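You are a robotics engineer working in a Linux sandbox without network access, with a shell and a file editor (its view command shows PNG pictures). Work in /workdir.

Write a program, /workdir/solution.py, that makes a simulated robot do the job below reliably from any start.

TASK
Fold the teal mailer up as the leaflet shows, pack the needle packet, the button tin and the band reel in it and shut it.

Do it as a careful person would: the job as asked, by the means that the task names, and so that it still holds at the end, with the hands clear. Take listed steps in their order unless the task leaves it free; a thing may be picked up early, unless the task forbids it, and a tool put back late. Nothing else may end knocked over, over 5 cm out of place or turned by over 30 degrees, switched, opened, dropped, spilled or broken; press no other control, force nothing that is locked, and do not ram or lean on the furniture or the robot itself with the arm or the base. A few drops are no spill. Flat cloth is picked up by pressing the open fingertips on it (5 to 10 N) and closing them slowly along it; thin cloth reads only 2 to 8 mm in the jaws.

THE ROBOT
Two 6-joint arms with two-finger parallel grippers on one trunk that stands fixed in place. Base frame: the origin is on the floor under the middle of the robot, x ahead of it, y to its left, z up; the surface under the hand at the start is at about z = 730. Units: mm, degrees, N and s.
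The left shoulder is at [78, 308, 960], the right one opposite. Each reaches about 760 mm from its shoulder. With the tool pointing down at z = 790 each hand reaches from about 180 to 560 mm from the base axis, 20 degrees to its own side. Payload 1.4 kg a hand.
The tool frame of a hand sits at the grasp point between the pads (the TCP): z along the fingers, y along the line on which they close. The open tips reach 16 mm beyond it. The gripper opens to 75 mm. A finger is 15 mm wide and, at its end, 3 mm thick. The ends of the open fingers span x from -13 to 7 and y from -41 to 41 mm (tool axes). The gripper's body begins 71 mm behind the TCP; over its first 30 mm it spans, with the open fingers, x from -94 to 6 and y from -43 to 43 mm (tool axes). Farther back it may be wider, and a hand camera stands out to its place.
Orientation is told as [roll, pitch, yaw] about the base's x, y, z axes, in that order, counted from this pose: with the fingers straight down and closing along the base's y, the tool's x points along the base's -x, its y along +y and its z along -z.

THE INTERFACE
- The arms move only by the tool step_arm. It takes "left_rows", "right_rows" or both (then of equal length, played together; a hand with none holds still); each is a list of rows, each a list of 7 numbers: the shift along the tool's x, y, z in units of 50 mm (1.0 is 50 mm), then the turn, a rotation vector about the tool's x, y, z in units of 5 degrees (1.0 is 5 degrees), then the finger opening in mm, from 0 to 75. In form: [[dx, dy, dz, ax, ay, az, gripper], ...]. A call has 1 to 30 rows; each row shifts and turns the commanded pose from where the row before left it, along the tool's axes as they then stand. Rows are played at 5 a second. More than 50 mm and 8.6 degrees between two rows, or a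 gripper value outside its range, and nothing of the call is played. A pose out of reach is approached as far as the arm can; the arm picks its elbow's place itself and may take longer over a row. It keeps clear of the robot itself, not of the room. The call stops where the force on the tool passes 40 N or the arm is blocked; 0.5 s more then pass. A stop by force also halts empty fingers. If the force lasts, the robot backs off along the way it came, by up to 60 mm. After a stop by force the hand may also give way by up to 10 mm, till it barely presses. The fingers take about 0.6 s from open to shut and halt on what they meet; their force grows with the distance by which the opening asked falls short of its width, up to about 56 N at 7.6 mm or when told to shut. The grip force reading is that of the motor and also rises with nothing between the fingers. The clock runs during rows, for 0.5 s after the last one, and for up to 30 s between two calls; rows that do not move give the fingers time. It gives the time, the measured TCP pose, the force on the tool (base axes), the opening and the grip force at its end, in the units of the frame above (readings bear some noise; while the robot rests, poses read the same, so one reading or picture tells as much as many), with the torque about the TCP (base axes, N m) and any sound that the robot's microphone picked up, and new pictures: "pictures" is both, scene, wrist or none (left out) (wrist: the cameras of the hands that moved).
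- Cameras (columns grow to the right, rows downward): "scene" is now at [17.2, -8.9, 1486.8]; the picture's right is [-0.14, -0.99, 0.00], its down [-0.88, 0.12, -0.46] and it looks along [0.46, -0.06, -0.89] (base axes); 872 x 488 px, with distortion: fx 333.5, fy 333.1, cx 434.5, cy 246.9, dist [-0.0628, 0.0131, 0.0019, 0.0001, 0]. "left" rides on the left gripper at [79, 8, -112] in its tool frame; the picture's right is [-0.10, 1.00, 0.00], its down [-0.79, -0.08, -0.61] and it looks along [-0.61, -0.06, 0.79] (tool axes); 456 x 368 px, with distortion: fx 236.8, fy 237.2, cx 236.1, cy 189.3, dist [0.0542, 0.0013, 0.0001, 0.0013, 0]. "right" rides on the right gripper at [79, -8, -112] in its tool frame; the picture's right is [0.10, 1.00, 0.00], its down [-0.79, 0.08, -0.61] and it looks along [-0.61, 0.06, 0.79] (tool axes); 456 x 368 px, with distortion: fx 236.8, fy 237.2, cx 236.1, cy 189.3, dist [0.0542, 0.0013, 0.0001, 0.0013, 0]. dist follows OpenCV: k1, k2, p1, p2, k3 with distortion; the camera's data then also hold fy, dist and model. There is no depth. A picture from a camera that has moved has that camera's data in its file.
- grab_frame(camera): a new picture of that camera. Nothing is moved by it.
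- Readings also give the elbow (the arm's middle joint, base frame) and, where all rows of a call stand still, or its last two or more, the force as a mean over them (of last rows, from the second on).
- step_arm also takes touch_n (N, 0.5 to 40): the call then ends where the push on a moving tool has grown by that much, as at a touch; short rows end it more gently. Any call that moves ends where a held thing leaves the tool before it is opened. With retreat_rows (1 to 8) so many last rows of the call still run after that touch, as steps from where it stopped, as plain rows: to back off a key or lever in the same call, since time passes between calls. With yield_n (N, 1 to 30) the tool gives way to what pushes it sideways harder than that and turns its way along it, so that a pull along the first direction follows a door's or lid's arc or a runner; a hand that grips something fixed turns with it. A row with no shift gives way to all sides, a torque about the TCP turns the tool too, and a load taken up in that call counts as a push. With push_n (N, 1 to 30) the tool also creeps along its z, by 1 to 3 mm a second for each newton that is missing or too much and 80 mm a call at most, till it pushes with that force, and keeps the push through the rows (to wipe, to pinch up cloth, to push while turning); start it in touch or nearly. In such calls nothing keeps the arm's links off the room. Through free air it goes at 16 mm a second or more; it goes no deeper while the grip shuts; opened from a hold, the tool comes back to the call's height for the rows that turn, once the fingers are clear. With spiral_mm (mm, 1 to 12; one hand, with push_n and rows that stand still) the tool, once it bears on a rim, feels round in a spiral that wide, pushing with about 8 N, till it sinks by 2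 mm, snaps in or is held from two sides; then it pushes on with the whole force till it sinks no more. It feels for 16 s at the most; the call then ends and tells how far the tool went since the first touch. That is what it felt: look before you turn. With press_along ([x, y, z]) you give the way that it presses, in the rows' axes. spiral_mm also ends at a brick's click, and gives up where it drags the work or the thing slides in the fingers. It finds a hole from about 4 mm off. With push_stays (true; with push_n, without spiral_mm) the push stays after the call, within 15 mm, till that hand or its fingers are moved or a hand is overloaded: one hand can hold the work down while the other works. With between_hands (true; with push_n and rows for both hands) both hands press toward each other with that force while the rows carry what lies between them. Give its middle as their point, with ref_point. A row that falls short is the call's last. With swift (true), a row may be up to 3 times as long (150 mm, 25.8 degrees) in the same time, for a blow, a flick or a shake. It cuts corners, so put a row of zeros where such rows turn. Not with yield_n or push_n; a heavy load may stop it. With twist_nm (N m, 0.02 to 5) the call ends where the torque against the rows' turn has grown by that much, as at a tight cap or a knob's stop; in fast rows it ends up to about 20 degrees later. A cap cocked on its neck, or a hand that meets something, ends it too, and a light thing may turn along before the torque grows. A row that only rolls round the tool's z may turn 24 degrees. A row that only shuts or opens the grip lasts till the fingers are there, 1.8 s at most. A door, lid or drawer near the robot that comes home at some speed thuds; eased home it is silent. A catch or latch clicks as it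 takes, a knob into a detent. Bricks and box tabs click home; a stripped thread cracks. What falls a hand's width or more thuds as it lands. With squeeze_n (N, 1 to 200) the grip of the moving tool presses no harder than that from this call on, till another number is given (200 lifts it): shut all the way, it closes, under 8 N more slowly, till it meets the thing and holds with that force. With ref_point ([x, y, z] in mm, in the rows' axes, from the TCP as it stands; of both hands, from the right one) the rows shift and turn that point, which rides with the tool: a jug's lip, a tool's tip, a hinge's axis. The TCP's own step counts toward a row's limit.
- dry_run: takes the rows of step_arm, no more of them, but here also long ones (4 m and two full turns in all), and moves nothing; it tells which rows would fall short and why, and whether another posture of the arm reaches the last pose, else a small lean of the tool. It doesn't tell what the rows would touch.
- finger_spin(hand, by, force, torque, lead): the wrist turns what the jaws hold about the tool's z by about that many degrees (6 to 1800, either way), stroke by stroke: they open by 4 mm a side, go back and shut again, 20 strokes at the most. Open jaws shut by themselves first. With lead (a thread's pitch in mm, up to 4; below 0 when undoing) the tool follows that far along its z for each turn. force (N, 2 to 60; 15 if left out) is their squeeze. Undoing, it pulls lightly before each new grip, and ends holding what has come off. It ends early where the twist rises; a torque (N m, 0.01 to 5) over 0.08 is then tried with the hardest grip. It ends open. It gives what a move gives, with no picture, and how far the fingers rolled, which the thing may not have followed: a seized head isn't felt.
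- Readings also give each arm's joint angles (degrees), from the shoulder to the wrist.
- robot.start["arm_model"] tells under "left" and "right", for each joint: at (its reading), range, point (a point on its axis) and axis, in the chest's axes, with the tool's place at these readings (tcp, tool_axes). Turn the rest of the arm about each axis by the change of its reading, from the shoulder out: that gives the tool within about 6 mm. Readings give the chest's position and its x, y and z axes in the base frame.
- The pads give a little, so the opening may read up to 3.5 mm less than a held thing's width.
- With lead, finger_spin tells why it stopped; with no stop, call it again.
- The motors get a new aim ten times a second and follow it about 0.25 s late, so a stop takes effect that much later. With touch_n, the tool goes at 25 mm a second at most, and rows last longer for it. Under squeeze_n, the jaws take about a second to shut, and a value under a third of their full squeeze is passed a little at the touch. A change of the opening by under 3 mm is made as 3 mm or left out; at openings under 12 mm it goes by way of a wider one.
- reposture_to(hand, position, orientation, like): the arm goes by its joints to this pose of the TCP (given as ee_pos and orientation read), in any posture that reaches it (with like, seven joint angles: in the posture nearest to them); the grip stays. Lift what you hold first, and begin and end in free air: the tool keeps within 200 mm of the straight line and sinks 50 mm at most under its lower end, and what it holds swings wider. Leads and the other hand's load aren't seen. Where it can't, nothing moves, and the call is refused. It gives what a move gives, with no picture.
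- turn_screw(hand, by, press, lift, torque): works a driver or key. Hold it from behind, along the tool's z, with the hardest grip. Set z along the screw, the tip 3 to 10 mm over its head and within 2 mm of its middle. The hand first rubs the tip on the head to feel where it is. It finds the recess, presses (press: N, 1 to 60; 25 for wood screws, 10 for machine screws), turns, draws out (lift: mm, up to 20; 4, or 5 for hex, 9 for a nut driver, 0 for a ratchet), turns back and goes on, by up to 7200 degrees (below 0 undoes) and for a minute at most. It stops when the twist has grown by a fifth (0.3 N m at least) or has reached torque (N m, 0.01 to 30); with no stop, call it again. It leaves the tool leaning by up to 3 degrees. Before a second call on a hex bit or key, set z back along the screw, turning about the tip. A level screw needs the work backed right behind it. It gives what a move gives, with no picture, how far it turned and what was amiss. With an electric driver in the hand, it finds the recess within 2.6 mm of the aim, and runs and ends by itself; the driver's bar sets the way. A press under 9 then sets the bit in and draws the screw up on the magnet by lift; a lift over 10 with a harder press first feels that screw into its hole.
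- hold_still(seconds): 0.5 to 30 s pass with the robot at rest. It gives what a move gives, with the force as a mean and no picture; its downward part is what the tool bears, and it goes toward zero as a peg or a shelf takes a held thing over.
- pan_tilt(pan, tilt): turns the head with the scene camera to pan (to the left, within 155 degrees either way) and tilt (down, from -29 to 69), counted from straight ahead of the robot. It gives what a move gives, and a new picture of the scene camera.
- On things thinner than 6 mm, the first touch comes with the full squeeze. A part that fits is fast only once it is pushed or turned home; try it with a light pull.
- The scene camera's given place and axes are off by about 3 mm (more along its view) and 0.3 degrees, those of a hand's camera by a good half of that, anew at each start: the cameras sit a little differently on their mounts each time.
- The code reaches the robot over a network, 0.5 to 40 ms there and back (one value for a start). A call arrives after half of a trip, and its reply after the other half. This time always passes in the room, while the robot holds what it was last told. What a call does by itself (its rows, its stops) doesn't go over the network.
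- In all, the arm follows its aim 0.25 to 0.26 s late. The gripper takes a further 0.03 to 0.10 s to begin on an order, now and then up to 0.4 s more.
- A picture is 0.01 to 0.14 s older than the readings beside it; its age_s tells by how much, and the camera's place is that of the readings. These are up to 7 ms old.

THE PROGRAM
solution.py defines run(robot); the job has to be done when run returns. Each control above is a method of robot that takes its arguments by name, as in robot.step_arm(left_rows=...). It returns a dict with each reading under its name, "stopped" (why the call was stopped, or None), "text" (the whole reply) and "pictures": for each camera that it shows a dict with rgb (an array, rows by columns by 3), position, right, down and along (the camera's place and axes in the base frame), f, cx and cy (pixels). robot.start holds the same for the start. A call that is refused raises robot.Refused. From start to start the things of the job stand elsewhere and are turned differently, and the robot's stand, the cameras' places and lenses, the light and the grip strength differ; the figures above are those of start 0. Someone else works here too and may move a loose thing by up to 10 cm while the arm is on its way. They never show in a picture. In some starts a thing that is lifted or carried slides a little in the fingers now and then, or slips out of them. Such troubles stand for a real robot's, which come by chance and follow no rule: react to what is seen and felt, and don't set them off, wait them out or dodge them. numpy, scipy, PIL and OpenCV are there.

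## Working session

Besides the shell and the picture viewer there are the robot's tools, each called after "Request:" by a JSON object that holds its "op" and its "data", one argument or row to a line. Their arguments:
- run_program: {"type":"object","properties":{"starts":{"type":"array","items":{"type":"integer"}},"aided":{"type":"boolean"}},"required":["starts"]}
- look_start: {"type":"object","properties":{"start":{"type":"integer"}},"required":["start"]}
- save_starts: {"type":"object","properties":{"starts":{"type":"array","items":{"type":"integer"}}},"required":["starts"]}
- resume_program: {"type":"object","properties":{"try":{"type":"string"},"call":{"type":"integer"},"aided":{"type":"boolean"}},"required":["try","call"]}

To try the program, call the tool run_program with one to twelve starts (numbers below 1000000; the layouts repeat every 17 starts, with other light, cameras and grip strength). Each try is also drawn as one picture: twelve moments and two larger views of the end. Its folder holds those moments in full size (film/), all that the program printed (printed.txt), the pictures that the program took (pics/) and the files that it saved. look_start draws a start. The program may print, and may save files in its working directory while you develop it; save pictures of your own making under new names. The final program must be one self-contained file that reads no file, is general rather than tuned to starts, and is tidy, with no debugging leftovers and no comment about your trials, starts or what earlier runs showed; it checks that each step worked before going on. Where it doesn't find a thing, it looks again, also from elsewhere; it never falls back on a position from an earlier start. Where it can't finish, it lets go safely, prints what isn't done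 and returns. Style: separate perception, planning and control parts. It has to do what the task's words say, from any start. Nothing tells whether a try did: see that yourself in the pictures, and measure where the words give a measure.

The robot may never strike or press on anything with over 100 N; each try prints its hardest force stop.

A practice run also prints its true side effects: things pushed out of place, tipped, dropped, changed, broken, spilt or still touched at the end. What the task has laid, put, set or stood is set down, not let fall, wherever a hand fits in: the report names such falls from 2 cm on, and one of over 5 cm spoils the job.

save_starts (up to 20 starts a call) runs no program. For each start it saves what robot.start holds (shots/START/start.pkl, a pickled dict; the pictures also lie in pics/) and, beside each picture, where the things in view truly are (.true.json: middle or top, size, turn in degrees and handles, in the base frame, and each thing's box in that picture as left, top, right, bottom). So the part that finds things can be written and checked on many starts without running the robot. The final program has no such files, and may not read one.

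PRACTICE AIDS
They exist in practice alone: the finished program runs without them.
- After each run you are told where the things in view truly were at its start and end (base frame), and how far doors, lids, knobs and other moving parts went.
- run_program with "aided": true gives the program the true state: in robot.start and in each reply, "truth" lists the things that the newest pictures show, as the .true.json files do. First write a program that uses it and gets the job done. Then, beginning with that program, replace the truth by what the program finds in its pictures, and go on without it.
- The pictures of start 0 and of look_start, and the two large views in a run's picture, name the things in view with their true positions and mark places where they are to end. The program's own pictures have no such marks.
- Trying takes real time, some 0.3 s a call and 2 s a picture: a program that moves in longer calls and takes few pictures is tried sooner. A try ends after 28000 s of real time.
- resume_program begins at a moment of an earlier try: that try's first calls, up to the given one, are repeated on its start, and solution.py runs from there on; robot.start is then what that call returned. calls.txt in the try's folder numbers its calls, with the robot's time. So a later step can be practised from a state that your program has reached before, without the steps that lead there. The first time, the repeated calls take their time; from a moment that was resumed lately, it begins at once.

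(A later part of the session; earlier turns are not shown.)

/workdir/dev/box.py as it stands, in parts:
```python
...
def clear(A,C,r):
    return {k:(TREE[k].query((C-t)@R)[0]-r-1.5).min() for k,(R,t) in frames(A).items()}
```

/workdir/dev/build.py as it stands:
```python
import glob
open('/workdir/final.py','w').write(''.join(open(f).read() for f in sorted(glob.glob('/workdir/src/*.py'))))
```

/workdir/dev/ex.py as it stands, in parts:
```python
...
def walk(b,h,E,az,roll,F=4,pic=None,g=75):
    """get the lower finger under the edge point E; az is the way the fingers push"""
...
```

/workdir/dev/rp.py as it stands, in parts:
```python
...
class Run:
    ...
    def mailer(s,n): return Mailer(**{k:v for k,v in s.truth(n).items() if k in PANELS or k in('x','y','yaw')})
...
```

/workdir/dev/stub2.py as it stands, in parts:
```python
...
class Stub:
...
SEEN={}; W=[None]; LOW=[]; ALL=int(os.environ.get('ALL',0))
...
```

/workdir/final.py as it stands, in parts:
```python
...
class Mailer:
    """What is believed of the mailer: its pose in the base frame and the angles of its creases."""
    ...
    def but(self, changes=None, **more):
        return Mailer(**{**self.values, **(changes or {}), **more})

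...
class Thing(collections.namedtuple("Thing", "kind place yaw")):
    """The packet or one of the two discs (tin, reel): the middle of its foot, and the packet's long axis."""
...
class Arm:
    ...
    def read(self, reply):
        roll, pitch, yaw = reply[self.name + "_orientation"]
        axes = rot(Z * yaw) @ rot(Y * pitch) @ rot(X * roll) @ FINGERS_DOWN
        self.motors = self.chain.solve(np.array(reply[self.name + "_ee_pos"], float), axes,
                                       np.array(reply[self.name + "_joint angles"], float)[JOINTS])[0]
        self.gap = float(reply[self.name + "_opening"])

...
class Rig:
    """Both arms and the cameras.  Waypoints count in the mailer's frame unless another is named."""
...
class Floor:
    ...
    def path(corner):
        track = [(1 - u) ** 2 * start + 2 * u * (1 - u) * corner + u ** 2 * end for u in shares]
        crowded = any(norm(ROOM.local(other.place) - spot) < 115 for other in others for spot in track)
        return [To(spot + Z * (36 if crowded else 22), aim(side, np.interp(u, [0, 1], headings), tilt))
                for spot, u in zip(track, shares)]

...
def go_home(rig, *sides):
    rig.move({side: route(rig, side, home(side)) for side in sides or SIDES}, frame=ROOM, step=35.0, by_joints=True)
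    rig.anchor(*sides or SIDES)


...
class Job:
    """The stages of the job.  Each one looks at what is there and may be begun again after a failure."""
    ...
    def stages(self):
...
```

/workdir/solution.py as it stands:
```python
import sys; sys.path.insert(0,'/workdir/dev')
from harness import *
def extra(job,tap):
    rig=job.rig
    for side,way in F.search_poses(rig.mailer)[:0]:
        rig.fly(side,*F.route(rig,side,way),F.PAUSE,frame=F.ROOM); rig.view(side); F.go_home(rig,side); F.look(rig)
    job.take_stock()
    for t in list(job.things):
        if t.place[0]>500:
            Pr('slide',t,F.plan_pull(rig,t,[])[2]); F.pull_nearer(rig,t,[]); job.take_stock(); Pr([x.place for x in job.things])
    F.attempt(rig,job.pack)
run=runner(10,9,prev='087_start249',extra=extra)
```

Request:
{"op": "resume_program", "data": {
  "try": "087_start249",
  "call": 413,
  "aided": true
}}

```text
start 249: the program ran to its end; ended at 903 s after 67 calls; force stops 0; side effects: none; picture: runs/089_start249/film.png
truly, at the start (base frame, mm): teal mailer middle [388.0, -179.0, 731.0], turned -81.0 degrees; needle packet middle [610.0, -362.0, 738.0], turned -73.0 degrees; teal mailer inside top [392.0, -178.0, 733.0], turned -81.0 degrees; button tin middle [549.0, 304.0, 738.0], turned 123.0 degrees; band reel middle [348.0, -476.0, 738.0], turned 163.0 degrees; teal mailer right inner wall middle [418.0, -370.0, 731.0], turned to 0.0 degrees (shut 90.0, open 0.0); teal mailer left front ear middle [287.0, -79.0, 731.0], turned to -0.0 degrees (shut 90.0, open 0.0); teal mailer left inner wall middle [357.0, 13.0, 731.0], turned to 0.0 degrees (shut 90.0, open 0.0); teal mailer right wall top middle [413.0, -337.0, 731.0], turned to 0.0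 degrees (shut 90.0, open 0.0); teal mailer left wall top middle [363.0, -21.0, 731.0], turned to 0.0 degrees (shut 90.0, open 0.0); teal mailer left outer wall middle [368.0, -55.0, 731.0], turned to -0.0 degrees (shut 90.0, open 0.0); teal mailer right front ear middle [322.0, -304.0, 731.0], turned to -0.0 degrees (shut 90.0, open 0.0); teal mailer right outer wall middle [407.0, -302.0, 731.0], turned to -0.0 degrees (shut 90.0, open 0.0); teal mailer right back ear middle [488.0, -278.0, 731.0], turned to 0.0 degrees (shut 90.0, open 0.0); teal mailer left back ear middle [453.0, -53.0, 731.0], turned to 0.0 degrees (shut 90.0, open 0.0); teal mailer front wall middle [303.0, -192.0, 731.0], turned to 0.0 degrees (shut 90.0, open 0.0)
truly, at the end (base frame, mm): teal mailer middle [383.0, 1.0, 731.0], turned -91.0 degrees; needle packet middle [383.0, 1.0, 741.0], turned 2.0 degrees; teal mailer inside top [387.0, 1.0, 733.0], turned -91.0 degrees; button tin middle [398.0, 45.0, 741.0], turned 34.0 degrees; band reel middle [398.0, -42.0, 741.0], turned -77.0 degrees; frame riser middle [365.0, 466.0, 737.0], turned 90.0 degrees; wing nut middle [435.0, 466.0, 739.0], turned 16.0 degrees; frame riser middle [365.0, 524.0, 737.0], turned 90.0 degrees; wing nut middle [435.0, 524.0, 739.0], turned 4.0 degrees; frame riser middle [365.0, 582.0, 737.0], turned 90.0 degrees; wing nut middle [435.0, 582.0, 739.0], turned -8.0 degrees; teal mailer right lid wing middle [436.0, -105.0, 847.0], turned to 0.1 degrees (shut 90.0, open 0.0); teal mailer left lid wing middle [438.0, 106.0, 847.0], turned to 0.1 degrees (shut 90.0, open 0.0); teal mailer left wall top middle [383.0, 91.0, 795.0], turned to 81.9 degrees (shut 90.0, open 0.0); teal mailer right wall top middle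 [382.0, -89.0, 795.0], turned to 82.0 degrees (shut 90.0, open 0.0); heddle block middle [525.0, 630.0, 751.0], turned -96.0 degrees
truly, parts that move: teal mailer right inner wall turns from 90 (shut) to 0 (open) degrees: 0 at the start, 0 to 97.3 on the way, 97.2 at the end; teal mailer left front ear turns from 90 (shut) to 0 (open) degrees: -0 at the start, -0 to 89.5 on the way, 89.5 at the end; teal mailer left inner wall turns from 90 (shut) to 0 (open) degrees: 0 at the start, 0 to 97.4 on the way, 97.4 at the end; teal mailer right wall top turns from 90 (shut) to 0 (open) degrees: 0 at the start, 0 to 82 on the way, 82 at the end; teal mailer left wall top turns from 90 (shut) to 0 (open) degrees: 0 at the start, 0 to 81.9 on the way, 81.9 at the end; teal mailer left outer wall turns from 90 (shut) to 0 (open) degrees: -0 at the start, -0 to 89.6 on the way, 89.6 at the end; teal mailer right front ear turns from 90 (shut) to 0 (open) degrees: -0 at the start, -0 to 89.5 on the way, 89.5 at the end; teal mailer right outer wall turns from 90 (shut) to 0 (open) degrees: -0 at the start, -0 to 89.6 on the way, 89.6 at the end
```

```bash
cd /workdir && cut -c1-200 runs/089_start249/out.txt
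```

```text
#415 take_stock (386,1,-91) d(3,0,0) things packet[360. 230.   8.] tin[-305.  158.    8.] reel[478. -30.   8.] 
slide Thing(kind='packet', place=array([ 610.8, -361. ,  730. ]), yaw=np.float64(106.94398370137162)) (array([ 669. , -367.5,  730. ]), array([ 569.6, -356.5,  730. ]))
#420 take_stock (386,1,-91) d(3,0,0) things packet[352. 172.   8.] tin[-305.  158.    8.] reel[478. -30.   8.] 
[array([ 551.6, -352.4,  730. ]), array([ 347.9, -473.4,  730. ]), array([549.6, 301.5, 730. ])]
slide Thing(kind='disc', place=array([549.5, 301.5, 730. ]), yaw=0.0) (array([596.8, 301.6, 730. ]), array([496.9, 301.3, 730. ]))
#425 take_stock (386,1,-91) d(3,0,0) things packet[352. 171.   8.] tin[-302.   75.    8.] reel[478. -31.   8.] 
[array([ 551.7, -352.4,  730. ]), array([ 347.9, -473.4,  730. ]), array([466.8, 300.1, 730. ])]
#428 take_stock (386,1,-91) d(3,0,0) things packet[352. 172.   8.] tin[-302.   75.    8.] reel[478. -30.   8.] 
#438 pack (386,1,-91) d(3,0,0) 
#445 take_stock (386,1,-91) d(3,0,0) things packet[ 3. -3. 11.] tin[-302.   75.    8.] reel[478. -30.   8.] 
#455 pack (386,1,-91) d(3,0,-0) 
#462 take_stock (386,1,-91) d(3,0,-1) things packet[ 3. -3. 11.] tin[-42.  11.  11.] reel[478. -32.   8.] 
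#472 pack (386,1,-91) d(3,0,-1) 
#479 take_stock (386,1,-91) d(3,0,0) things packet[ 0. -3. 11.] tin[-44.  12.  11.] reel[43. 13. 11.] 
== end #480 t=902
```

```bash
cd /workdir && cat > dev/moved.py <<'E'
"""each stage on the stub with the mailer displaced before it"""
import sys,copy; sys.path.insert(0,'/workdir/dev')
from stub2 import *
import stub2
st=int(sys.argv[1]); dist=float(sys.argv[2])
s=Stub(pickle.load(open(f'/workdir/shots/{st}/start.pkl','rb'))); job=Job(Rig(s)); s.rig=job.rig; job.foot=900
job.rig.mailer=Mailer(x=340,y=0,yaw=-90+30*(1 if st%2 else -1)); job.all=[Thing('disc',np.array([400,y,730.]),0) for y in(-400,330)]+[Thing('packet',np.array([500,-380,730.]),0)]; job.things=list(job.all)
for i,(name,stage) in enumerate(job.stages()):
    if i>=2:
        res=[]
        for a in range(0,360,45):
            s2,j2=copy.deepcopy((s,job)); m=j2.rig.mailer; j2.rig.mailer=m.but(x=m['x']+dist*np.cos(np.radians(a)),y=m['y']+dist*np.sin(np.radians(a)))
            W[:]=[j2,False,i,st]
            if i>3: go_home(j2.rig)
            W[1]=True; SEEN.clear()
            try:
                j2.stages()[i][1](); bad=[(v[0],k.split()[-1].split(':')[0],n) for k,e in SEEN.items() for n,v in e.items() if n.endswith(('body','arms')) and v[0]<-5]
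                if bad: res.append(f'{a}:{min(bad)}')
            except Failed as e: res.append(f"{a}:FAIL {[f.name for f in traceback.extract_tb(e.__traceback__) if f.name not in('reach','steps','move','go','fly','<lambda>')][-2:]}")
        print(i,round(job.rig.mailer['x']),*res,flush=True)
    W[:]=[job,False,i,st]; stage()
E
(python3 dev/moved.py 3 100 > /tmp/m1.txt 2>&1 &); timeout 570 python3 dev/moved.py 4 70 > /tmp/m2.txt 2>&1; sleep 5; cut -c1-260 /tmp/m1.txt; echo; cut -c1-260 /tmp/m2.txt
```

```text
2 340
3 340 180:FAIL ['raise_front_wall', 'take_by_tuck']
4 437
5 410
6 410
7 391
8 391
9 391
10 391
11 391
12 380
13 380
14 380

2 340
3 340
4 437
5 410
6 410
7 391
8 391
9 391
10 391
11 391
12 380
13 380
14 380
```

```bash
cd /workdir && python3 dev/build.py && python3 - <<'E'
import ast,re,collections
src=open('final.py').read(); t=ast.parse(src)
names=collections.Counter(re.findall(r'[A-Za-z_]\w*',src))
for n in ast.walk(t):
    if isinstance(n,(ast.FunctionDef,ast.ClassDef)) and names[n.name]<2: print('unused def',n.name)
    if isinstance(n,ast.Name) and isinstance(n.ctx,ast.Store) and names[n.id]<2: print('unused',n.id,n.lineno)
    if isinstance(n,ast.Attribute) and isinstance(n.ctx,ast.Store) and names[n.attr]<2: print('unused attr',n.attr)
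    if isinstance(n,ast.FunctionDef):
        used={x.id for x in ast.walk(n) if isinstance(x,ast.Name) and isinstance(x.ctx,ast.Load)}
        for a in n.args.args:
            if a.arg not in used and a.arg not in('self','_'): print('unused arg',n.name,a.arg)
        for x in ast.walk(n):
            if isinstance(x,ast.Name) and isinstance(x.ctx,ast.Store) and x.id not in used and x.id!='_': print('unused local',n.name,x.id)
print(len(src.splitlines()),'lines; longest',max(map(len,src.splitlines())),sum(len(l)>120 for l in src.splitlines()),'over 120')
print([l.strip()[:90] for l in src.splitlines() if '#' in l and '---' not in l])
E
cp final.py solution.py
```

```text
unused def __getitem__
2390 lines; longest 132 32 over 120
["ROOM = Mailer(yaw=-90.0)    # a frame on the table's plane under the robot: X to the right", "STIFFNESS = np.array([80.0, 80, 80, 10, 10, 10])    # N m per radian of each joint's servo", 'FRICTION = np.array([0.17, 0.66, 0.35, 0.2, 0.3, 0.3])    # degrees by which a moving moto', "FLEX = 0.08    # a link gives by this share of its servo's give", 'EMPTY_GAP = 0.5    # shut fingers that read less hold nothing', '# Between which distances ahead of the robot the arms reach well for each kind of work on ', 'NEAREST_PRESS = 295.0    # nearer to the robot than this, the table may end', 'HOVER = 100.0    # from this height the hand comes down on a thing']
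```

Request:
{"op": "run_program", "data": {
  "starts": [300,301,302,303,304,305,306,307,308,309,310,311]
}}

```text
start 300: the program ran to its end; ended at 1132 s after 596 calls; force stops 0; side effects: none; picture: runs/090_start300/film.png
truly, at the start (base frame, mm): teal mailer middle [388.0, -179.0, 731.0], turned -81.0 degrees; needle packet middle [610.0, -362.0, 738.0], turned -73.0 degrees; teal mailer inside top [392.0, -178.0, 733.0], turned -81.0 degrees; button tin middle [549.0, 304.0, 738.0], turned 123.0 degrees; band reel middle [348.0, -476.0, 738.0], turned 163.0 degrees; teal mailer right front ear middle [322.0, -304.0, 731.0], turned to -0.0 degrees (shut 90.0, open 0.0); teal mailer left inner wall middle [357.0, 13.0, 731.0], turned to 0.0 degrees (shut 90.0, open 0.0); teal mailer left front ear middle [287.0, -79.0, 731.0], turned to -0.0 degrees (shut 90.0, open 0.0); teal mailer left wall top middle [363.0, -21.0, 731.0], turned to 0.0 degrees (shut 90.0, open 0.0); teal mailer right wall top middle [413.0, -337.0, 731.0], turned to 0.0 degrees (shut 90.0, open 0.0); teal mailer right inner wall middle [418.0, -370.0, 731.0], turned to 0.0 degrees (shut 90.0, open 0.0); teal mailer right outer wall middle [407.0, -302.0, 731.0], turned to -0.0 degrees (shut 90.0, open 0.0); teal mailer left outer wall middle [368.0, -55.0, 731.0], turned to -0.0 degrees (shut 90.0, open 0.0); teal mailer front wall middle [303.0, -192.0, 731.0], turned to 0.0 degrees (shut 90.0, open 0.0); teal mailer left back ear middle [453.0, -53.0, 731.0], turned to 0.0 degrees (shut 90.0, open 0.0); teal mailer right back ear middle [488.0, -278.0, 731.0], turned to 0.0 degrees (shut 90.0, open 0.0)
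truly, at the end (base frame, mm): frame riser middle [365.0, 466.0, 737.0], turned 90.0 degrees; wing nut middle [435.0, 466.0, 739.0], turned 16.0 degrees; frame riser middle [365.0, 524.0, 737.0], turned 90.0 degrees; wing nut middle [435.0, 524.0, 739.0], turned 4.0 degrees; frame riser middle [365.0, 582.0, 737.0], turned 90.0 degrees; wing nut middle [435.0, 582.0, 739.0], turned -8.0 degrees; teal mailer left wall top middle [374.0, 93.0, 795.0], turned to 82.2 degrees (shut 90.0, open 0.0); teal mailer right wall top middle [374.0, -87.0, 795.0], turned to 80.5 degrees (shut 90.0, open 0.0); heddle block middle [525.0, 630.0, 751.0], turned -96.0 degrees; teal mailer left outer wall middle [374.0, 96.0, 763.0], turned to 89.6 degrees (shut 90.0, open 0.0); teal mailer right outer wall middle [374.0, -91.0, 763.0], turned to 89.6 degrees (shut 90.0, open 0.0); teal mailer left inner wall middle [374.0, 89.0, 764.0], turned to 97.0 degrees (shut 90.0, open 0.0); teal mailer right inner wall middle [374.0, -84.0, 765.0], turned to 98.7 degrees (shut 90.0, open 0.0); wound shuttle middle [610.0, 555.0, 739.0], turned -93.0 degrees; teal mailer lid middle [374.0, 3.0, 792.0], turned to 91.3 degrees (shut 90.0, open 0.0)
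truly, parts that move: teal mailer right front ear turns from 90 (shut) to 0 (open) degrees: -0 at the start, -30.3 to 145.6 on the way, 89.5 at the end; teal mailer left inner wall turns from 90 (shut) to 0 (open) degrees: 0 at the start, 0 to 110.7 on the way, 97 at the end; teal mailer left front ear turns from 90 (shut) to 0 (open) degrees: -0 at the start, -30.3 to 151 on the way, 89.5 at the end; teal mailer left wall top turns from 90 (shut) to 0 (open) degrees: 0 at the start, -0.8 to 98.3 on the way, 82.2 at the end; teal mailer right wall top turns from 90 (shut) to 0 (open) degrees: 0 at the start, -0.8 to 98.2 on the way, 80.5 at the end; teal mailer right inner wall turns from 90 (shut) to 0 (open) degrees: 0 at the start, 0 to 109.8 on the way, 98.7 at the end; teal mailer right outer wall turns from 90 (shut) to 0 (open) degrees: -0 at the start, -0.1 to 90.4 on the way, 89.6 at the end; teal mailer left outer wall turns from 90 (shut) to 0 (open) degrees: -0 at the start, -2.5 to 90.4 on the way, 89.6 at the end
The mailer is folded, packed and shut.

start 301: the program ran to its end; ended at 1214 s after 634 calls; force stops 0; side effects: none; picture: runs/090_start301/film.png
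truly, at the start (base frame, mm): teal mailer middle [348.0, -52.0, 731.0], turned -116.0 degrees; needle packet middle [230.0, -369.0, 738.0], turned 148.0 degrees; teal mailer inside top [352.0, -54.0, 733.0], turned -116.0 degrees; button tin middle [272.0, 168.0, 738.0], turned 50.0 degrees; band reel middle [386.0, -450.0, 738.0], turned 95.0 degrees; teal mailer front wall middle [272.0, -15.0, 731.0], turned to 0.0 degrees (shut 90.0, open 0.0); teal mailer left front ear middle [323.0, 87.0, 731.0], turned to -0.0 degrees (shut 90.0, open 0.0); teal mailer left outer wall middle [404.0, 60.0, 731.0], turned to -0.0 degrees (shut 90.0, open 0.0); teal mailer right front ear middle [223.0, -117.0, 731.0], turned to -0.0 degrees (shut 90.0, open 0.0); teal mailer right inner wall middle [262.0, -226.0, 731.0], turned to 0.0 degrees (shut 90.0, open 0.0); teal mailer left wall top middle [419.0, 91.0, 731.0], turned to 0.0 degrees (shut 90.0, open 0.0); teal mailer right back ear middle [373.0, -192.0, 731.0], turned to 0.0 degrees (shut 90.0, open 0.0); teal mailer right wall top middle [278.0, -196.0, 731.0], turned to 0.0 degrees (shut 90.0, open 0.0); teal mailer left inner wall middle [434.0, 122.0, 731.0], turned to 0.0 degrees (shut 90.0, open 0.0); teal mailer right lid wing middle [454.0, -222.0, 731.0], turned to 0.0 degrees (shut 90.0, open 0.0); teal mailer back wall middle [425.0, -90.0, 731.0], turned to -0.0 degrees (shut 90.0, open 0.0)
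truly, at the end (base frame, mm): wing nut middle [335.0, 466.0, 739.0], turned 16.0 degrees; frame riser middle [265.0, 466.0, 737.0], turned 90.0 degrees; wing nut middle [335.0, 524.0, 739.0], turned 4.0 degrees; frame riser middle [265.0, 524.0, 737.0], turned 90.0 degrees; heddle block middle [425.0, 565.0, 751.0], turned -84.0 degrees; wing nut middle [335.0, 582.0, 739.0], turned -8.0 degrees; frame riser middle [265.0, 582.0, 737.0], turned 90.0 degrees; wound shuttle middle [510.0, 555.0, 739.0], turned -93.0 degrees; heddle block middle [425.0, 630.0, 751.0], turned -96.0 degrees; teal mailer right wall top middle [373.0, -93.0, 795.0], turned to 81.5 degrees (shut 90.0, open 0.0); teal mailer left wall top middle [382.0, 87.0, 795.0], turned to 82.4 degrees (shut 90.0, open 0.0); teal mailer right outer wall middle [372.0, -96.0, 763.0], turned to 89.6 degrees (shut 90.0, open 0.0); teal mailer left outer wall middle [382.0, 90.0, 763.0], turned to 89.6 degrees (shut 90.0, open 0.0); teal mailer right inner wall middle [373.0, -89.0, 765.0], turned to 97.7 degrees (shut 90.0, open 0.0); teal mailer left inner wall middle [382.0, 83.0, 764.0], turned to 96.9 degrees (shut 90.0, open 0.0); teal mailer lid middle [378.0, -3.0, 792.0], turned to 91.3 degrees (shut 90.0, open 0.0)
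truly, parts that move: teal mailer front wall turns from 90 (shut) to 0 (open) degrees: 0 at the start, 0 to 155.5 on the way, 89.2 at the end; teal mailer left front ear turns from 90 (shut) to 0 (open) degrees: -0 at the start, -50.8 to 148.9 on the way, 89.5 at the end; teal mailer left outer wall turns from 90 (shut) to 0 (open) degrees: -0 at the start, -0.1 to 90.4 on the way, 89.6 at the end; teal mailer right front ear turns from 90 (shut) to 0 (open) degrees: -0 at the start, -50.8 to 145.1 on the way, 89.5 at the end; teal mailer right inner wall turns from 90 (shut) to 0 (open) degrees: 0 at the start, 0 to 110.6 on the way, 97.7 at the end; teal mailer left wall top turns from 90 (shut) to 0 (open) degrees: 0 at the start, -0.7 to 98.2 on the way, 82.4 at the end; teal mailer right back ear turns from 90 (shut) to 0 (open) degrees: 0 at the start, -35.9 to 142.9 on the way, 89.5 at the end; teal mailer right wall top turns from 90 (shut) to 0 (open) degrees: 0 at the start, -0.9 to 98.1 on the way, 81.5 at the end
The mailer is folded, packed and shut.

start 302: the program ran to its end; ended at 1122 s after 592 calls; force stops 0; side effects: none; picture: runs/090_start302/film.png
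truly, at the start (base frame, mm): teal mailer middle [453.0, -81.0, 731.0], turned -69.0 degrees; needle packet middle [558.0, -371.0, 738.0], turned -16.0 degrees; teal mailer inside top [457.0, -80.0, 733.0], turned -69.0 degrees; button tin middle [549.0, 211.0, 738.0], turned 20.0 degrees; band reel middle [352.0, -365.0, 738.0], turned -32.0 degrees; teal mailer left front ear middle [334.0, -5.0, 731.0], turned to -0.0 degrees (shut 90.0, open 0.0); teal mailer left wall top middle [396.0, 68.0, 731.0], turned to 0.0 degrees (shut 90.0, open 0.0); teal mailer left inner wall middle [383.0, 100.0, 731.0], turned to 0.0 degrees (shut 90.0, open 0.0); teal mailer left outer wall middle [408.0, 35.0, 731.0], turned to -0.0 degrees (shut 90.0, open 0.0); teal mailer front wall middle [374.0, -112.0, 731.0], turned to 0.0 degrees (shut 90.0, open 0.0); teal mailer left back ear middle [491.0, 55.0, 731.0], turned to 0.0 degrees (shut 90.0, open 0.0); teal mailer right front ear middle [416.0, -218.0, 731.0], turned to -0.0 degrees (shut 90.0, open 0.0); teal mailer back wall middle [533.0, -50.0, 731.0], turned to -0.0 degrees (shut 90.0, open 0.0); teal mailer right outer wall middle [498.0, -198.0, 731.0], turned to -0.0 degrees (shut 90.0, open 0.0); teal mailer right wall top middle [511.0, -230.0, 731.0], turned to 0.0 degrees (shut 90.0, open 0.0); teal mailer right inner wall middle [523.0, -262.0, 731.0], turned to 0.0 degrees (shut 90.0, open 0.0)
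truly, at the end (base frame, mm): frame riser middle [365.0, 466.0, 737.0], turned 90.0 degrees; wing nut middle [435.0, 466.0, 739.0], turned 16.0 degrees; frame riser middle [365.0, 524.0, 737.0], turned 90.0 degrees; wing nut middle [435.0, 524.0, 739.0], turned 4.0 degrees; frame riser middle [365.0, 582.0, 737.0], turned 90.0 degrees; wing nut middle [435.0, 582.0, 739.0], turned -8.0 degrees; heddle block middle [525.0, 565.0, 751.0], turned -84.0 degrees; teal mailer left wall top middle [361.0, 92.0, 795.0], turned to 81.4 degrees (shut 90.0, open 0.0); teal mailer right wall top middle [354.0, -88.0, 795.0], turned to 80.7 degrees (shut 90.0, open 0.0); teal mailer left outer wall middle [361.0, 96.0, 763.0], turned to 89.6 degrees (shut 90.0, open 0.0); heddle block middle [525.0, 630.0, 751.0], turned -96.0 degrees; teal mailer left inner wall middle [361.0, 89.0, 765.0], turned to 97.9 degrees (shut 90.0, open 0.0); teal mailer right outer wall middle [354.0, -91.0, 763.0], turned to 89.6 degrees (shut 90.0, open 0.0); teal mailer right inner wall middle [354.0, -84.0, 765.0], turned to 98.6 degrees (shut 90.0, open 0.0); wound shuttle middle [610.0, 555.0, 739.0], turned -93.0 degrees; teal mailer lid middle [358.0, 2.0, 792.0], turned to 91.5 degrees (shut 90.0, open 0.0)
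truly, parts that move: teal mailer left front ear turns from 90 (shut) to 0 (open) degrees: -0 at the start, -28.5 to 146.8 on the way, 89.5 at the end; teal mailer left wall top turns from 90 (shut) to 0 (open) degrees: 0 at the start, -0.8 to 98.3 on the way, 81.4 at the end; teal mailer left inner wall turns from 90 (shut) to 0 (open) degrees: 0 at the start, 0 to 110.1 on the way, 97.9 at the end; teal mailer left outer wall turns from 90 (shut) to 0 (open) degrees: -0 at the start, -3.7 to 90.4 on the way, 89.6 at the end; teal mailer front wall turns from 90 (shut) to 0 (open) degrees: 0 at the start, 0 to 149.4 on the way, 89.3 at the end; teal mailer left back ear turns from 90 (shut) to 0 (open) degrees: 0 at the start, -28 to 144.2 on the way, 89.5 at the end; teal mailer right front ear turns from 90 (shut) to 0 (open) degrees: -0 at the start, -28.5 to 147.1 on the way, 89.5 at the end; teal mailer back wall turns from 90 (shut) to 0 (open) degrees: -0 at the start, -0 to 148.8 on the way, 91 at the end
The mailer is folded, packed and shut.

start 303: the program ran to its end; ended at 1221 s after 637 calls; force stops 0; side effects: none; picture: runs/090_start303/film.png
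truly, at the start (base frame, mm): teal mailer middle [373.0, -12.0, 731.0], turned -94.0 degrees; needle packet middle [395.0, -305.0, 738.0], turned -67.0 degrees; teal mailer inside top [377.0, -13.0, 733.0], turned -94.0 degrees; button tin middle [302.0, 300.0, 738.0], turned -44.0 degrees; band reel middle [483.0, -226.0, 738.0], turned -127.0 degrees; teal mailer left front ear middle [298.0, 108.0, 731.0], turned to -0.0 degrees (shut 90.0, open 0.0); teal mailer front wall middle [288.0, -6.0, 731.0], turned to 0.0 degrees (shut 90.0, open 0.0); teal mailer left outer wall middle [382.0, 112.0, 731.0], turned to -0.0 degrees (shut 90.0, open 0.0); teal mailer left wall top middle [385.0, 147.0, 731.0], turned to 0.0 degrees (shut 90.0, open 0.0); teal mailer right front ear middle [280.0, -119.0, 731.0], turned to -0.0 degrees (shut 90.0, open 0.0); teal mailer left inner wall middle [388.0, 181.0, 731.0], turned to 0.0 degrees (shut 90.0, open 0.0); teal mailer right wall top middle [360.0, -172.0, 731.0], turned to 0.0 degrees (shut 90.0, open 0.0); teal mailer right inner wall middle [357.0, -206.0, 731.0], turned to 0.0 degrees (shut 90.0, open 0.0); teal mailer right outer wall middle [363.0, -137.0, 731.0], turned to -0.0 degrees (shut 90.0, open 0.0); teal mailer left back ear middle [465.0, 95.0, 731.0], turned to 0.0 degrees (shut 90.0, open 0.0); teal mailer back wall middle [458.0, -19.0, 731.0], turned to -0.0 degrees (shut 90.0, open 0.0)
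truly, at the end (base frame, mm): frame riser middle [315.0, 616.0, 737.0], turned 90.0 degrees; wing nut middle [385.0, 616.0, 739.0], turned 16.0 degrees; teal mailer left wall top middle [387.0, 94.0, 795.0], turned to 80.9 degrees (shut 90.0, open 0.0); teal mailer right wall top middle [379.0, -86.0, 795.0], turned to 81.6 degrees (shut 90.0, open 0.0); frame riser middle [315.0, 674.0, 737.0], turned 90.0 degrees; wing nut middle [385.0, 674.0, 739.0], turned 4.0 degrees; teal mailer left outer wall middle [387.0, 97.0, 763.0], turned to 89.6 degrees (shut 90.0, open 0.0); teal mailer right outer wall middle [379.0, -90.0, 763.0], turned to 89.6 degrees (shut 90.0, open 0.0); teal mailer left inner wall middle [387.0, 90.0, 765.0], turned to 98.3 degrees (shut 90.0, open 0.0); teal mailer right inner wall middle [380.0, -82.0, 765.0], turned to 97.7 degrees (shut 90.0, open 0.0); heddle block middle [475.0, 715.0, 751.0], turned -84.0 degrees; wing nut middle [385.0, 732.0, 739.0], turned -8.0 degrees; teal mailer lid middle [383.0, 4.0, 792.0], turned to 91.3 degrees (shut 90.0, open 0.0); teal mailer front wall middle [329.0, 6.0, 763.0], turned to 89.2 degrees (shut 90.0, open 0.0)
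truly, parts that move: teal mailer left front ear turns from 90 (shut) to 0 (open) degrees: -0 at the start, -36.1 to 146 on the way, 89.5 at the end; teal mailer front wall turns from 90 (shut) to 0 (open) degrees: 0 at the start, 0 to 151.3 on the way, 89.2 at the end; teal mailer left outer wall turns from 90 (shut) to 0 (open) degrees: -0 at the start, -0.8 to 90.4 on the way, 89.6 at the end; teal mailer left wall top turns from 90 (shut) to 0 (open) degrees: 0 at the start, -0.8 to 98.9 on the way, 80.9 at the end; teal mailer right front ear turns from 90 (shut) to 0 (open) degrees: -0 at the start, -36.1 to 145.8 on the way, 89.5 at the end; teal mailer left inner wall turns from 90 (shut) to 0 (open) degrees: 0 at the start, 0 to 109.5 on the way, 98.3 at the end; teal mailer right wall top turns from 90 (shut) to 0 (open) degrees: 0 at the start, -0.9 to 98.5 on the way, 81.6 at the end; teal mailer right inner wall turns from 90 (shut) to 0 (open) degrees: 0 at the start, 0 to 109.2 on the way, 97.7 at the end
The mailer is folded, packed and shut.

start 304: the program ran to its end; ended at 1191 s after 640 calls; force stops 2, the hardest at 40 N; side effects: none; picture: runs/090_start304/film.png
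truly, at the start (base frame, mm): teal mailer middle [441.0, 94.0, 731.0], turned -28.0 degrees; needle packet middle [361.0, -102.0, 738.0], turned -83.0 degrees; teal mailer inside top [442.0, 97.0, 733.0], turned -28.0 degrees; button tin middle [386.0, 377.0, 738.0], turned -23.0 degrees; band reel middle [380.0, -220.0, 738.0], turned -35.0 degrees; teal mailer left back ear middle [380.0, 222.0, 731.0], turned to 0.0 degrees (shut 90.0, open 0.0); teal mailer left outer wall middle [331.0, 153.0, 731.0], turned to -0.0 degrees (shut 90.0, open 0.0); teal mailer left wall top middle [300.0, 169.0, 731.0], turned to 0.0 degrees (shut 90.0, open 0.0); teal mailer left inner wall middle [270.0, 186.0, 731.0], turned to 0.0 degrees (shut 90.0, open 0.0); teal mailer back wall middle [481.0, 169.0, 731.0], turned to -0.0 degrees (shut 90.0, open 0.0); teal mailer left lid wing middle [428.0, 293.0, 731.0], turned to 0.0 degrees (shut 90.0, open 0.0); teal mailer left front ear middle [301.0, 74.0, 731.0], turned to -0.0 degrees (shut 90.0, open 0.0); teal mailer front wall middle [400.0, 19.0, 731.0], turned to 0.0 degrees (shut 90.0, open 0.0); teal mailer lid middle [521.0, 243.0, 731.0], turned to -0.0 degrees (shut 90.0, open 0.0); teal mailer right back ear middle [581.0, 114.0, 731.0], turned to 0.0 degrees (shut 90.0, open 0.0); teal mailer tuck flap middle [559.0, 314.0, 731.0], turned to -0.0 degrees (shut 90.0, open 0.0)
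truly, at the end (base frame, mm): frame riser middle [315.0, 616.0, 737.0], turned 90.0 degrees; wing nut middle [385.0, 616.0, 739.0], turned 16.0 degrees; teal mailer left wall top middle [384.0, 91.0, 795.0], turned to 82.3 degrees (shut 90.0, open 0.0); teal mailer right wall top middle [381.0, -90.0, 795.0], turned to 80.3 degrees (shut 90.0, open 0.0); frame riser middle [315.0, 674.0, 737.0], turned 90.0 degrees; wing nut middle [385.0, 674.0, 739.0], turned 4.0 degrees; teal mailer left outer wall middle [384.0, 94.0, 763.0], turned to 89.6 degrees (shut 90.0, open 0.0); teal mailer right outer wall middle [381.0, -93.0, 763.0], turned to 89.6 degrees (shut 90.0, open 0.0); teal mailer left inner wall middle [384.0, 87.0, 764.0], turned to 97.0 degrees (shut 90.0, open 0.0); teal mailer right inner wall middle [381.0, -86.0, 765.0], turned to 99.0 degrees (shut 90.0, open 0.0); heddle block middle [475.0, 715.0, 751.0], turned -84.0 degrees; wing nut middle [385.0, 732.0, 739.0], turned -8.0 degrees; teal mailer lid middle [383.0, 1.0, 792.0], turned to 91.3 degrees (shut 90.0, open 0.0)
truly, parts that move: teal mailer left back ear turns from 90 (shut) to 0 (open) degrees: 0 at the start, -20.6 to 139.6 on the way, 89.5 at the end; teal mailer left outer wall turns from 90 (shut) to 0 (open) degrees: -0 at the start, -2.4 to 90.4 on the way, 89.6 at the end; teal mailer left wall top turns from 90 (shut) to 0 (open) degrees: 0 at the start, -0.8 to 97.9 on the way, 82.3 at the end; teal mailer left inner wall turns from 90 (shut) to 0 (open) degrees: 0 at the start, -0.1 to 110.4 on the way, 97 at the end; teal mailer back wall turns from 90 (shut) to 0 (open) degrees: -0 at the start, -0.1 to 145.4 on the way, 91.2 at the end; teal mailer left lid wing turns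 from 90 (shut) to 0 (open) degrees: 0 at the start, -0.4 to 147 on the way, 89.1 at the end; teal mailer left front ear turns from 90 (shut) to 0 (open) degrees: -0 at the start, -25.4 to 145.1 on the way, 89.5 at the end; teal mailer front wall turns from 90 (shut) to 0 (open) degrees: 0 at the start, -0.2 to 148.2 on the way, 89.2 at the end
stopped in row 4 (right hand): the force on the tool passed its limit at 40 N (the readings are from after the stop); the commanded pose is now the measured one; trying again
stopped in row 5 (right hand): the force on the tool passed its limit at 40 N (the readings are from after the stop); the commanded pose is now the measured one; trying again
The mailer is folded, packed and shut.

start 305: the program ran to its end; ended at 1264 s after 654 calls; force stops 0; side effects: none; picture: runs/090_start305/film.png
truly, at the start (base frame, mm): teal mailer middle [475.0, 53.0, 731.0], turned 1.0 degrees; needle packet middle [546.0, -286.0, 738.0], turned 44.0 degrees; teal mailer inside top [475.0, 57.0, 733.0], turned 1.0 degrees; button tin middle [342.0, 334.0, 738.0], turned 12.0 degrees; band reel middle [366.0, -197.0, 738.0], turned -151.0 degrees; teal mailer left lid wing middle [368.0, 222.0, 731.0], turned to 0.0 degrees (shut 90.0, open 0.0); teal mailer left back ear middle [360.0, 136.0, 731.0], turned to 0.0 degrees (shut 90.0, open 0.0); teal mailer lid middle [473.0, 223.0, 731.0], turned to -0.0 degrees (shut 90.0, open 0.0); teal mailer back wall middle [474.0, 139.0, 731.0], turned to -0.0 degrees (shut 90.0, open 0.0); teal mailer tuck flap middle [472.0, 303.0, 731.0], turned to -0.0 degrees (shut 90.0, open 0.0); teal mailer left front ear middle [362.0, -32.0, 731.0], turned to -0.0 degrees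 (shut 90.0, open 0.0); teal mailer left outer wall middle [350.0, 52.0, 731.0], turned to -0.0 degrees (shut 90.0, open 0.0); teal mailer left wall top middle [315.0, 52.0, 731.0], turned to 0.0 degrees (shut 90.0, open 0.0); teal mailer left inner wall middle [281.0, 51.0, 731.0], turned to 0.0 degrees (shut 90.0, open 0.0); teal mailer right lid wing middle [578.0, 224.0, 731.0], turned to 0.0 degrees (shut 90.0, open 0.0); teal mailer front wall middle [476.0, -32.0, 731.0], turned to 0.0 degrees (shut 90.0, open 0.0)
truly, at the end (base frame, mm): frame riser middle [315.0, 566.0, 737.0], turned 90.0 degrees; wing nut middle [385.0, 566.0, 739.0], turned 16.0 degrees; frame riser middle [315.0, 624.0, 737.0], turned 90.0 degrees; wing nut middle [385.0, 624.0, 739.0], turned 4.0 degrees; teal mailer right wall top middle [384.0, -93.0, 795.0], turned to 81.8 degrees (shut 90.0, open 0.0); teal mailer left wall top middle [383.0, 87.0, 795.0], turned to 81.6 degrees (shut 90.0, open 0.0); frame riser middle [315.0, 682.0, 737.0], turned 90.0 degrees; wing nut middle [385.0, 682.0, 739.0], turned -8.0 degrees; heddle block middle [475.0, 665.0, 751.0], turned -84.0 degrees; teal mailer right outer wall middle [384.0, -97.0, 763.0], turned to 89.6 degrees (shut 90.0, open 0.0); teal mailer left outer wall middle [383.0, 90.0, 763.0], turned to 89.6 degrees (shut 90.0, open 0.0); teal mailer right inner wall middle [384.0, -90.0, 765.0], turned to 97.5 degrees (shut 90.0, open 0.0); teal mailer left inner wall middle [383.0, 83.0, 765.0], turned to 97.7 degrees (shut 90.0, open 0.0); wound shuttle middle [560.0, 655.0, 739.0], turned -93.0 degrees; heddle block middle [475.0, 730.0, 751.0], turned -96.0 degrees; teal mailer lid middle [383.0, -3.0, 792.0], turned to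 91.4 degrees (shut 90.0, open 0.0)
truly, parts that move: teal mailer left lid wing turns from 90 (shut) to 0 (open) degrees: 0 at the start, -0.1 to 152.4 on the way, 90.3 at the end; teal mailer left back ear turns from 90 (shut) to 0 (open) degrees: 0 at the start, -16.9 to 143.7 on the way, 89.5 at the end; teal mailer lid turns from 90 (shut) to 0 (open) degrees: -0 at the start, -1.4 to 91.4 on the way, 91.4 at the end; teal mailer back wall turns from 90 (shut) to 0 (open) degrees: -0 at the start, -0.1 to 144.1 on the way, 91.1 at the end; teal mailer tuck flap turns from 90 (shut) to 0 (open) degrees: -0 at the start, -1.7 to 110.3 on the way, 88.2 at the end; teal mailer left front ear turns from 90 (shut) to 0 (open) degrees: -0 at the start, -28.8 to 146 on the way, 89.5 at the end; teal mailer left outer wall turns from 90 (shut) to 0 (open) degrees: -0 at the start, -3.5 to 90.4 on the way, 89.6 at the end; teal mailer left wall top turns from 90 (shut) to 0 (open) degrees: 0 at the start, -0.8 to 92.9 on the way, 81.6 at the end
The mailer is folded, packed and shut.

start 306: the program ran to its end; ended at 1132 s after 593 calls; force stops 0; side effects: none; picture: runs/090_start306/film.png
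truly, at the start (base frame, mm): teal mailer middle [361.0, -40.0, 731.0], turned -114.0 degrees; needle packet middle [279.0, -385.0, 738.0], turned 75.0 degrees; teal mailer inside top [364.0, -41.0, 733.0], turned -114.0 degrees; button tin middle [325.0, 289.0, 738.0], turned -62.0 degrees; band reel middle [420.0, -286.0, 738.0], turned 69.0 degrees; teal mailer front wall middle [283.0, -4.0, 731.0], turned to 0.0 degrees (shut 90.0, open 0.0); teal mailer left front ear middle [331.0, 99.0, 731.0], turned to -0.0 degrees (shut 90.0, open 0.0); teal mailer right front ear middle [237.0, -108.0, 731.0], turned to -0.0 degrees (shut 90.0, open 0.0); teal mailer left outer wall middle [412.0, 74.0, 731.0], turned to -0.0 degrees (shut 90.0, open 0.0); teal mailer left wall top middle [427.0, 106.0, 731.0], turned to 0.0 degrees (shut 90.0, open 0.0); teal mailer right outer wall middle [309.0, -153.0, 731.0], turned to -0.0 degrees (shut 90.0, open 0.0); teal mailer left inner wall middle [441.0, 137.0, 731.0], turned to 0.0 degrees (shut 90.0, open 0.0); teal mailer right inner wall middle [280.0, -216.0, 731.0], turned to 0.0 degrees (shut 90.0, open 0.0); teal mailer back wall middle [439.0, -75.0, 731.0], turned to -0.0 degrees (shut 90.0, open 0.0); teal mailer right wall top middle [295.0, -185.0, 731.0], turned to 0.0 degrees (shut 90.0, open 0.0); teal mailer left back ear middle [484.0, 29.0, 731.0], turned to 0.0 degrees (shut 90.0, open 0.0)
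truly, at the end (base frame, mm): wing nut middle [335.0, 466.0, 739.0], turned 16.0 degrees; frame riser middle [265.0, 466.0, 737.0], turned 90.0 degrees; wing nut middle [335.0, 524.0, 739.0], turned 4.0 degrees; frame riser middle [265.0, 524.0, 737.0], turned 90.0 degrees; heddle block middle [425.0, 565.0, 751.0], turned -84.0 degrees; wing nut middle [335.0, 582.0, 739.0], turned -8.0 degrees; frame riser middle [265.0, 582.0, 737.0], turned 90.0 degrees; wound shuttle middle [510.0, 555.0, 739.0], turned -93.0 degrees; heddle block middle [425.0, 630.0, 751.0], turned -96.0 degrees; teal mailer right wall top middle [369.0, -88.0, 795.0], turned to 81.4 degrees (shut 90.0, open 0.0); teal mailer left wall top middle [375.0, 92.0, 795.0], turned to 80.5 degrees (shut 90.0, open 0.0); teal mailer right outer wall middle [368.0, -91.0, 763.0], turned to 89.6 degrees (shut 90.0, open 0.0); teal mailer left outer wall middle [375.0, 96.0, 763.0], turned to 89.6 degrees (shut 90.0, open 0.0); teal mailer right inner wall middle [369.0, -84.0, 765.0], turned to 97.9 degrees (shut 90.0, open 0.0); teal mailer left inner wall middle [375.0, 88.0, 765.0], turned to 98.8 degrees (shut 90.0, open 0.0); teal mailer right lid wing middle [370.0, -80.0, 769.0], turned to 89.1 degrees (shut 90.0, open 0.0)
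truly, parts that move: teal mailer front wall turns from 90 (shut) to 0 (open) degrees: 0 at the start, 0 to 149 on the way, 89.2 at the end; teal mailer left front ear turns from 90 (shut) to 0 (open) degrees: -0 at the start, -27.8 to 146 on the way, 89.5 at the end; teal mailer right front ear turns from 90 (shut) to 0 (open) degrees: -0 at the start, -27.8 to 147.5 on the way, 89.5 at the end; teal mailer left outer wall turns from 90 (shut) to 0 (open) degrees: -0 at the start, -0.2 to 90.4 on the way, 89.6 at the end; teal mailer left wall top turns from 90 (shut) to 0 (open) degrees: 0 at the start, -0.8 to 98.1 on the way, 80.5 at the end; teal mailer right outer wall turns from 90 (shut) to 0 (open) degrees: -0 at the start, -3.3 to 90.4 on the way, 89.6 at the end; teal mailer left inner wall turns from 90 (shut) to 0 (open) degrees: 0 at the start, 0 to 110.7 on the way, 98.8 at the end; teal mailer right inner wall turns from 90 (shut) to 0 (open) degrees: 0 at the start, 0 to 110.5 on the way, 97.9 at the end
The mailer is folded, packed and shut.

start 307: the program ran to its end; ended at 1199 s after 632 calls; force stops 0; side effects: none; picture: runs/090_start307/film.png
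truly, at the start (base frame, mm): teal mailer middle [434.0, -9.0, 731.0], turned -9.0 degrees; needle packet middle [430.0, -193.0, 738.0], turned 24.0 degrees; teal mailer inside top [435.0, -5.0, 733.0], turned -9.0 degrees; button tin middle [486.0, 354.0, 738.0], turned -66.0 degrees; band reel middle [370.0, -303.0, 738.0], turned -153.0 degrees; teal mailer left inner wall middle [242.0, 20.0, 731.0], turned to -0.0 degrees (shut 90.0, open 0.0); teal mailer left wall top middle [276.0, 15.0, 731.0], turned to -0.0 degrees (shut 90.0, open 0.0); teal mailer left back ear middle [334.0, 91.0, 731.0], turned to 0.0 degrees (shut 90.0, open 0.0); teal mailer left outer wall middle [311.0, 10.0, 731.0], turned to -0.0 degrees (shut 90.0, open 0.0); teal mailer left front ear middle [309.0, -75.0, 731.0], turned to -0.0 degrees (shut 90.0, open 0.0); teal mailer left lid wing middle [356.0, 174.0, 731.0], turned to 0.0 degrees (shut 90.0, open 0.0); teal mailer front wall middle [421.0, -93.0, 731.0], turned to 0.0 degrees (shut 90.0, open 0.0); teal mailer back wall middle [447.0, 75.0, 731.0], turned to -0.0 degrees (shut 90.0, open 0.0); teal mailer lid middle [460.0, 158.0, 731.0], turned to -0.0 degrees (shut 90.0, open 0.0); teal mailer right front ear middle [534.0, -110.0, 731.0], turned to -0.0 degrees (shut 90.0, open 0.0); teal mailer tuck flap middle [472.0, 238.0, 731.0], turned to -0.0 degrees (shut 90.0, open 0.0)
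truly, at the end (base frame, mm): frame riser middle [315.0, 616.0, 737.0], turned 90.0 degrees; wing nut middle [385.0, 616.0, 739.0], turned 16.0 degrees; teal mailer right wall top middle [379.0, -97.0, 795.0], turned to 80.5 degrees (shut 90.0, open 0.0); frame riser middle [315.0, 674.0, 737.0], turned 90.0 degrees; wing nut middle [385.0, 674.0, 739.0], turned 4.0 degrees; teal mailer left wall top middle [381.0, 83.0, 795.0], turned to 80.1 degrees (shut 90.0, open 0.0); teal mailer right outer wall middle [379.0, -100.0, 763.0], turned to 89.6 degrees (shut 90.0, open 0.0); teal mailer right inner wall middle [379.0, -93.0, 765.0], turned to 98.7 degrees (shut 90.0, open 0.0); teal mailer left outer wall middle [381.0, 87.0, 763.0], turned to 89.6 degrees (shut 90.0, open 0.0); teal mailer left inner wall middle [381.0, 80.0, 765.0], turned to 99.1 degrees (shut 90.0, open 0.0); frame riser middle [315.0, 732.0, 737.0], turned 90.0 degrees; heddle block middle [475.0, 715.0, 751.0], turned -84.0 degrees; wing nut middle [385.0, 732.0, 739.0], turned -8.0 degrees; teal mailer lid middle [380.0, -7.0, 792.0], turned to 91.5 degrees (shut 90.0, open 0.0)
truly, parts that move: teal mailer left inner wall turns from 90 (shut) to 0 (open) degrees: -0 at the start, -0 to 110.4 on the way, 99.1 at the end; teal mailer left wall top turns from 90 (shut) to 0 (open) degrees: -0 at the start, -0.8 to 98 on the way, 80.1 at the end; teal mailer left back ear turns from 90 (shut) to 0 (open) degrees: 0 at the start, -15.7 to 142.6 on the way, 89.5 at the end; teal mailer left outer wall turns from 90 (shut) to 0 (open) degrees: -0 at the start, -3.2 to 90.4 on the way, 89.6 at the end; teal mailer left front ear turns from 90 (shut) to 0 (open) degrees: -0 at the start, -26.9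 to 145.1 on the way, 89.5 at the end; teal mailer left lid wing turns from 90 (shut) to 0 (open) degrees: 0 at the start, -0.9 to 149.7 on the way, 89.1 at the end; teal mailer front wall turns from 90 (shut) to 0 (open) degrees: 0 at the start, 0 to 148.7 on the way, 89.3 at the end; teal mailer back wall turns from 90 (shut) to 0 (open) degrees: -0 at the start, -0 to 143.5 on the way, 91 at the end
the packet is no longer where it was; trying again
The mailer is folded, packed and shut.

start 308: the program ran to its end; ended at 1159 s after 605 calls; force stops 0; side effects: none; picture: runs/090_start308/film.png
truly, at the start (base frame, mm): teal mailer middle [339.0, -37.0, 731.0], turned -79.0 degrees; needle packet middle [525.0, -409.0, 738.0], turned 55.0 degrees; teal mailer inside top [343.0, -37.0, 733.0], turned -79.0 degrees; button tin middle [419.0, 280.0, 738.0], turned 139.0 degrees; band reel middle [338.0, -358.0, 738.0], turned -151.0 degrees; teal mailer left front ear middle [235.0, 59.0, 731.0], turned to -0.0 degrees (shut 90.0, open 0.0); teal mailer left outer wall middle [316.0, 86.0, 731.0], turned to -0.0 degrees (shut 90.0, open 0.0); teal mailer front wall middle [255.0, -53.0, 731.0], turned to 0.0 degrees (shut 90.0, open 0.0); teal mailer left wall top middle [310.0, 120.0, 731.0], turned to 0.0 degrees (shut 90.0, open 0.0); teal mailer left inner wall middle [303.0, 154.0, 731.0], turned to 0.0 degrees (shut 90.0, open 0.0); teal mailer left back ear middle [401.0, 90.0, 731.0], turned to 0.0 degrees (shut 90.0, open 0.0); teal mailer back wall middle [423.0, -22.0, 731.0], turned to -0.0 degrees (shut 90.0, open 0.0); teal mailer right front ear middle [277.0, -164.0, 731.0], turned to -0.0 degrees (shut 90.0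, open 0.0); teal mailer right inner wall middle [374.0, -228.0, 731.0], turned to 0.0 degrees (shut 90.0, open 0.0); teal mailer right wall top middle [368.0, -194.0, 731.0], turned to 0.0 degrees (shut 90.0, open 0.0); teal mailer right outer wall middle [362.0, -160.0, 731.0], turned to -0.0 degrees (shut 90.0, open 0.0)
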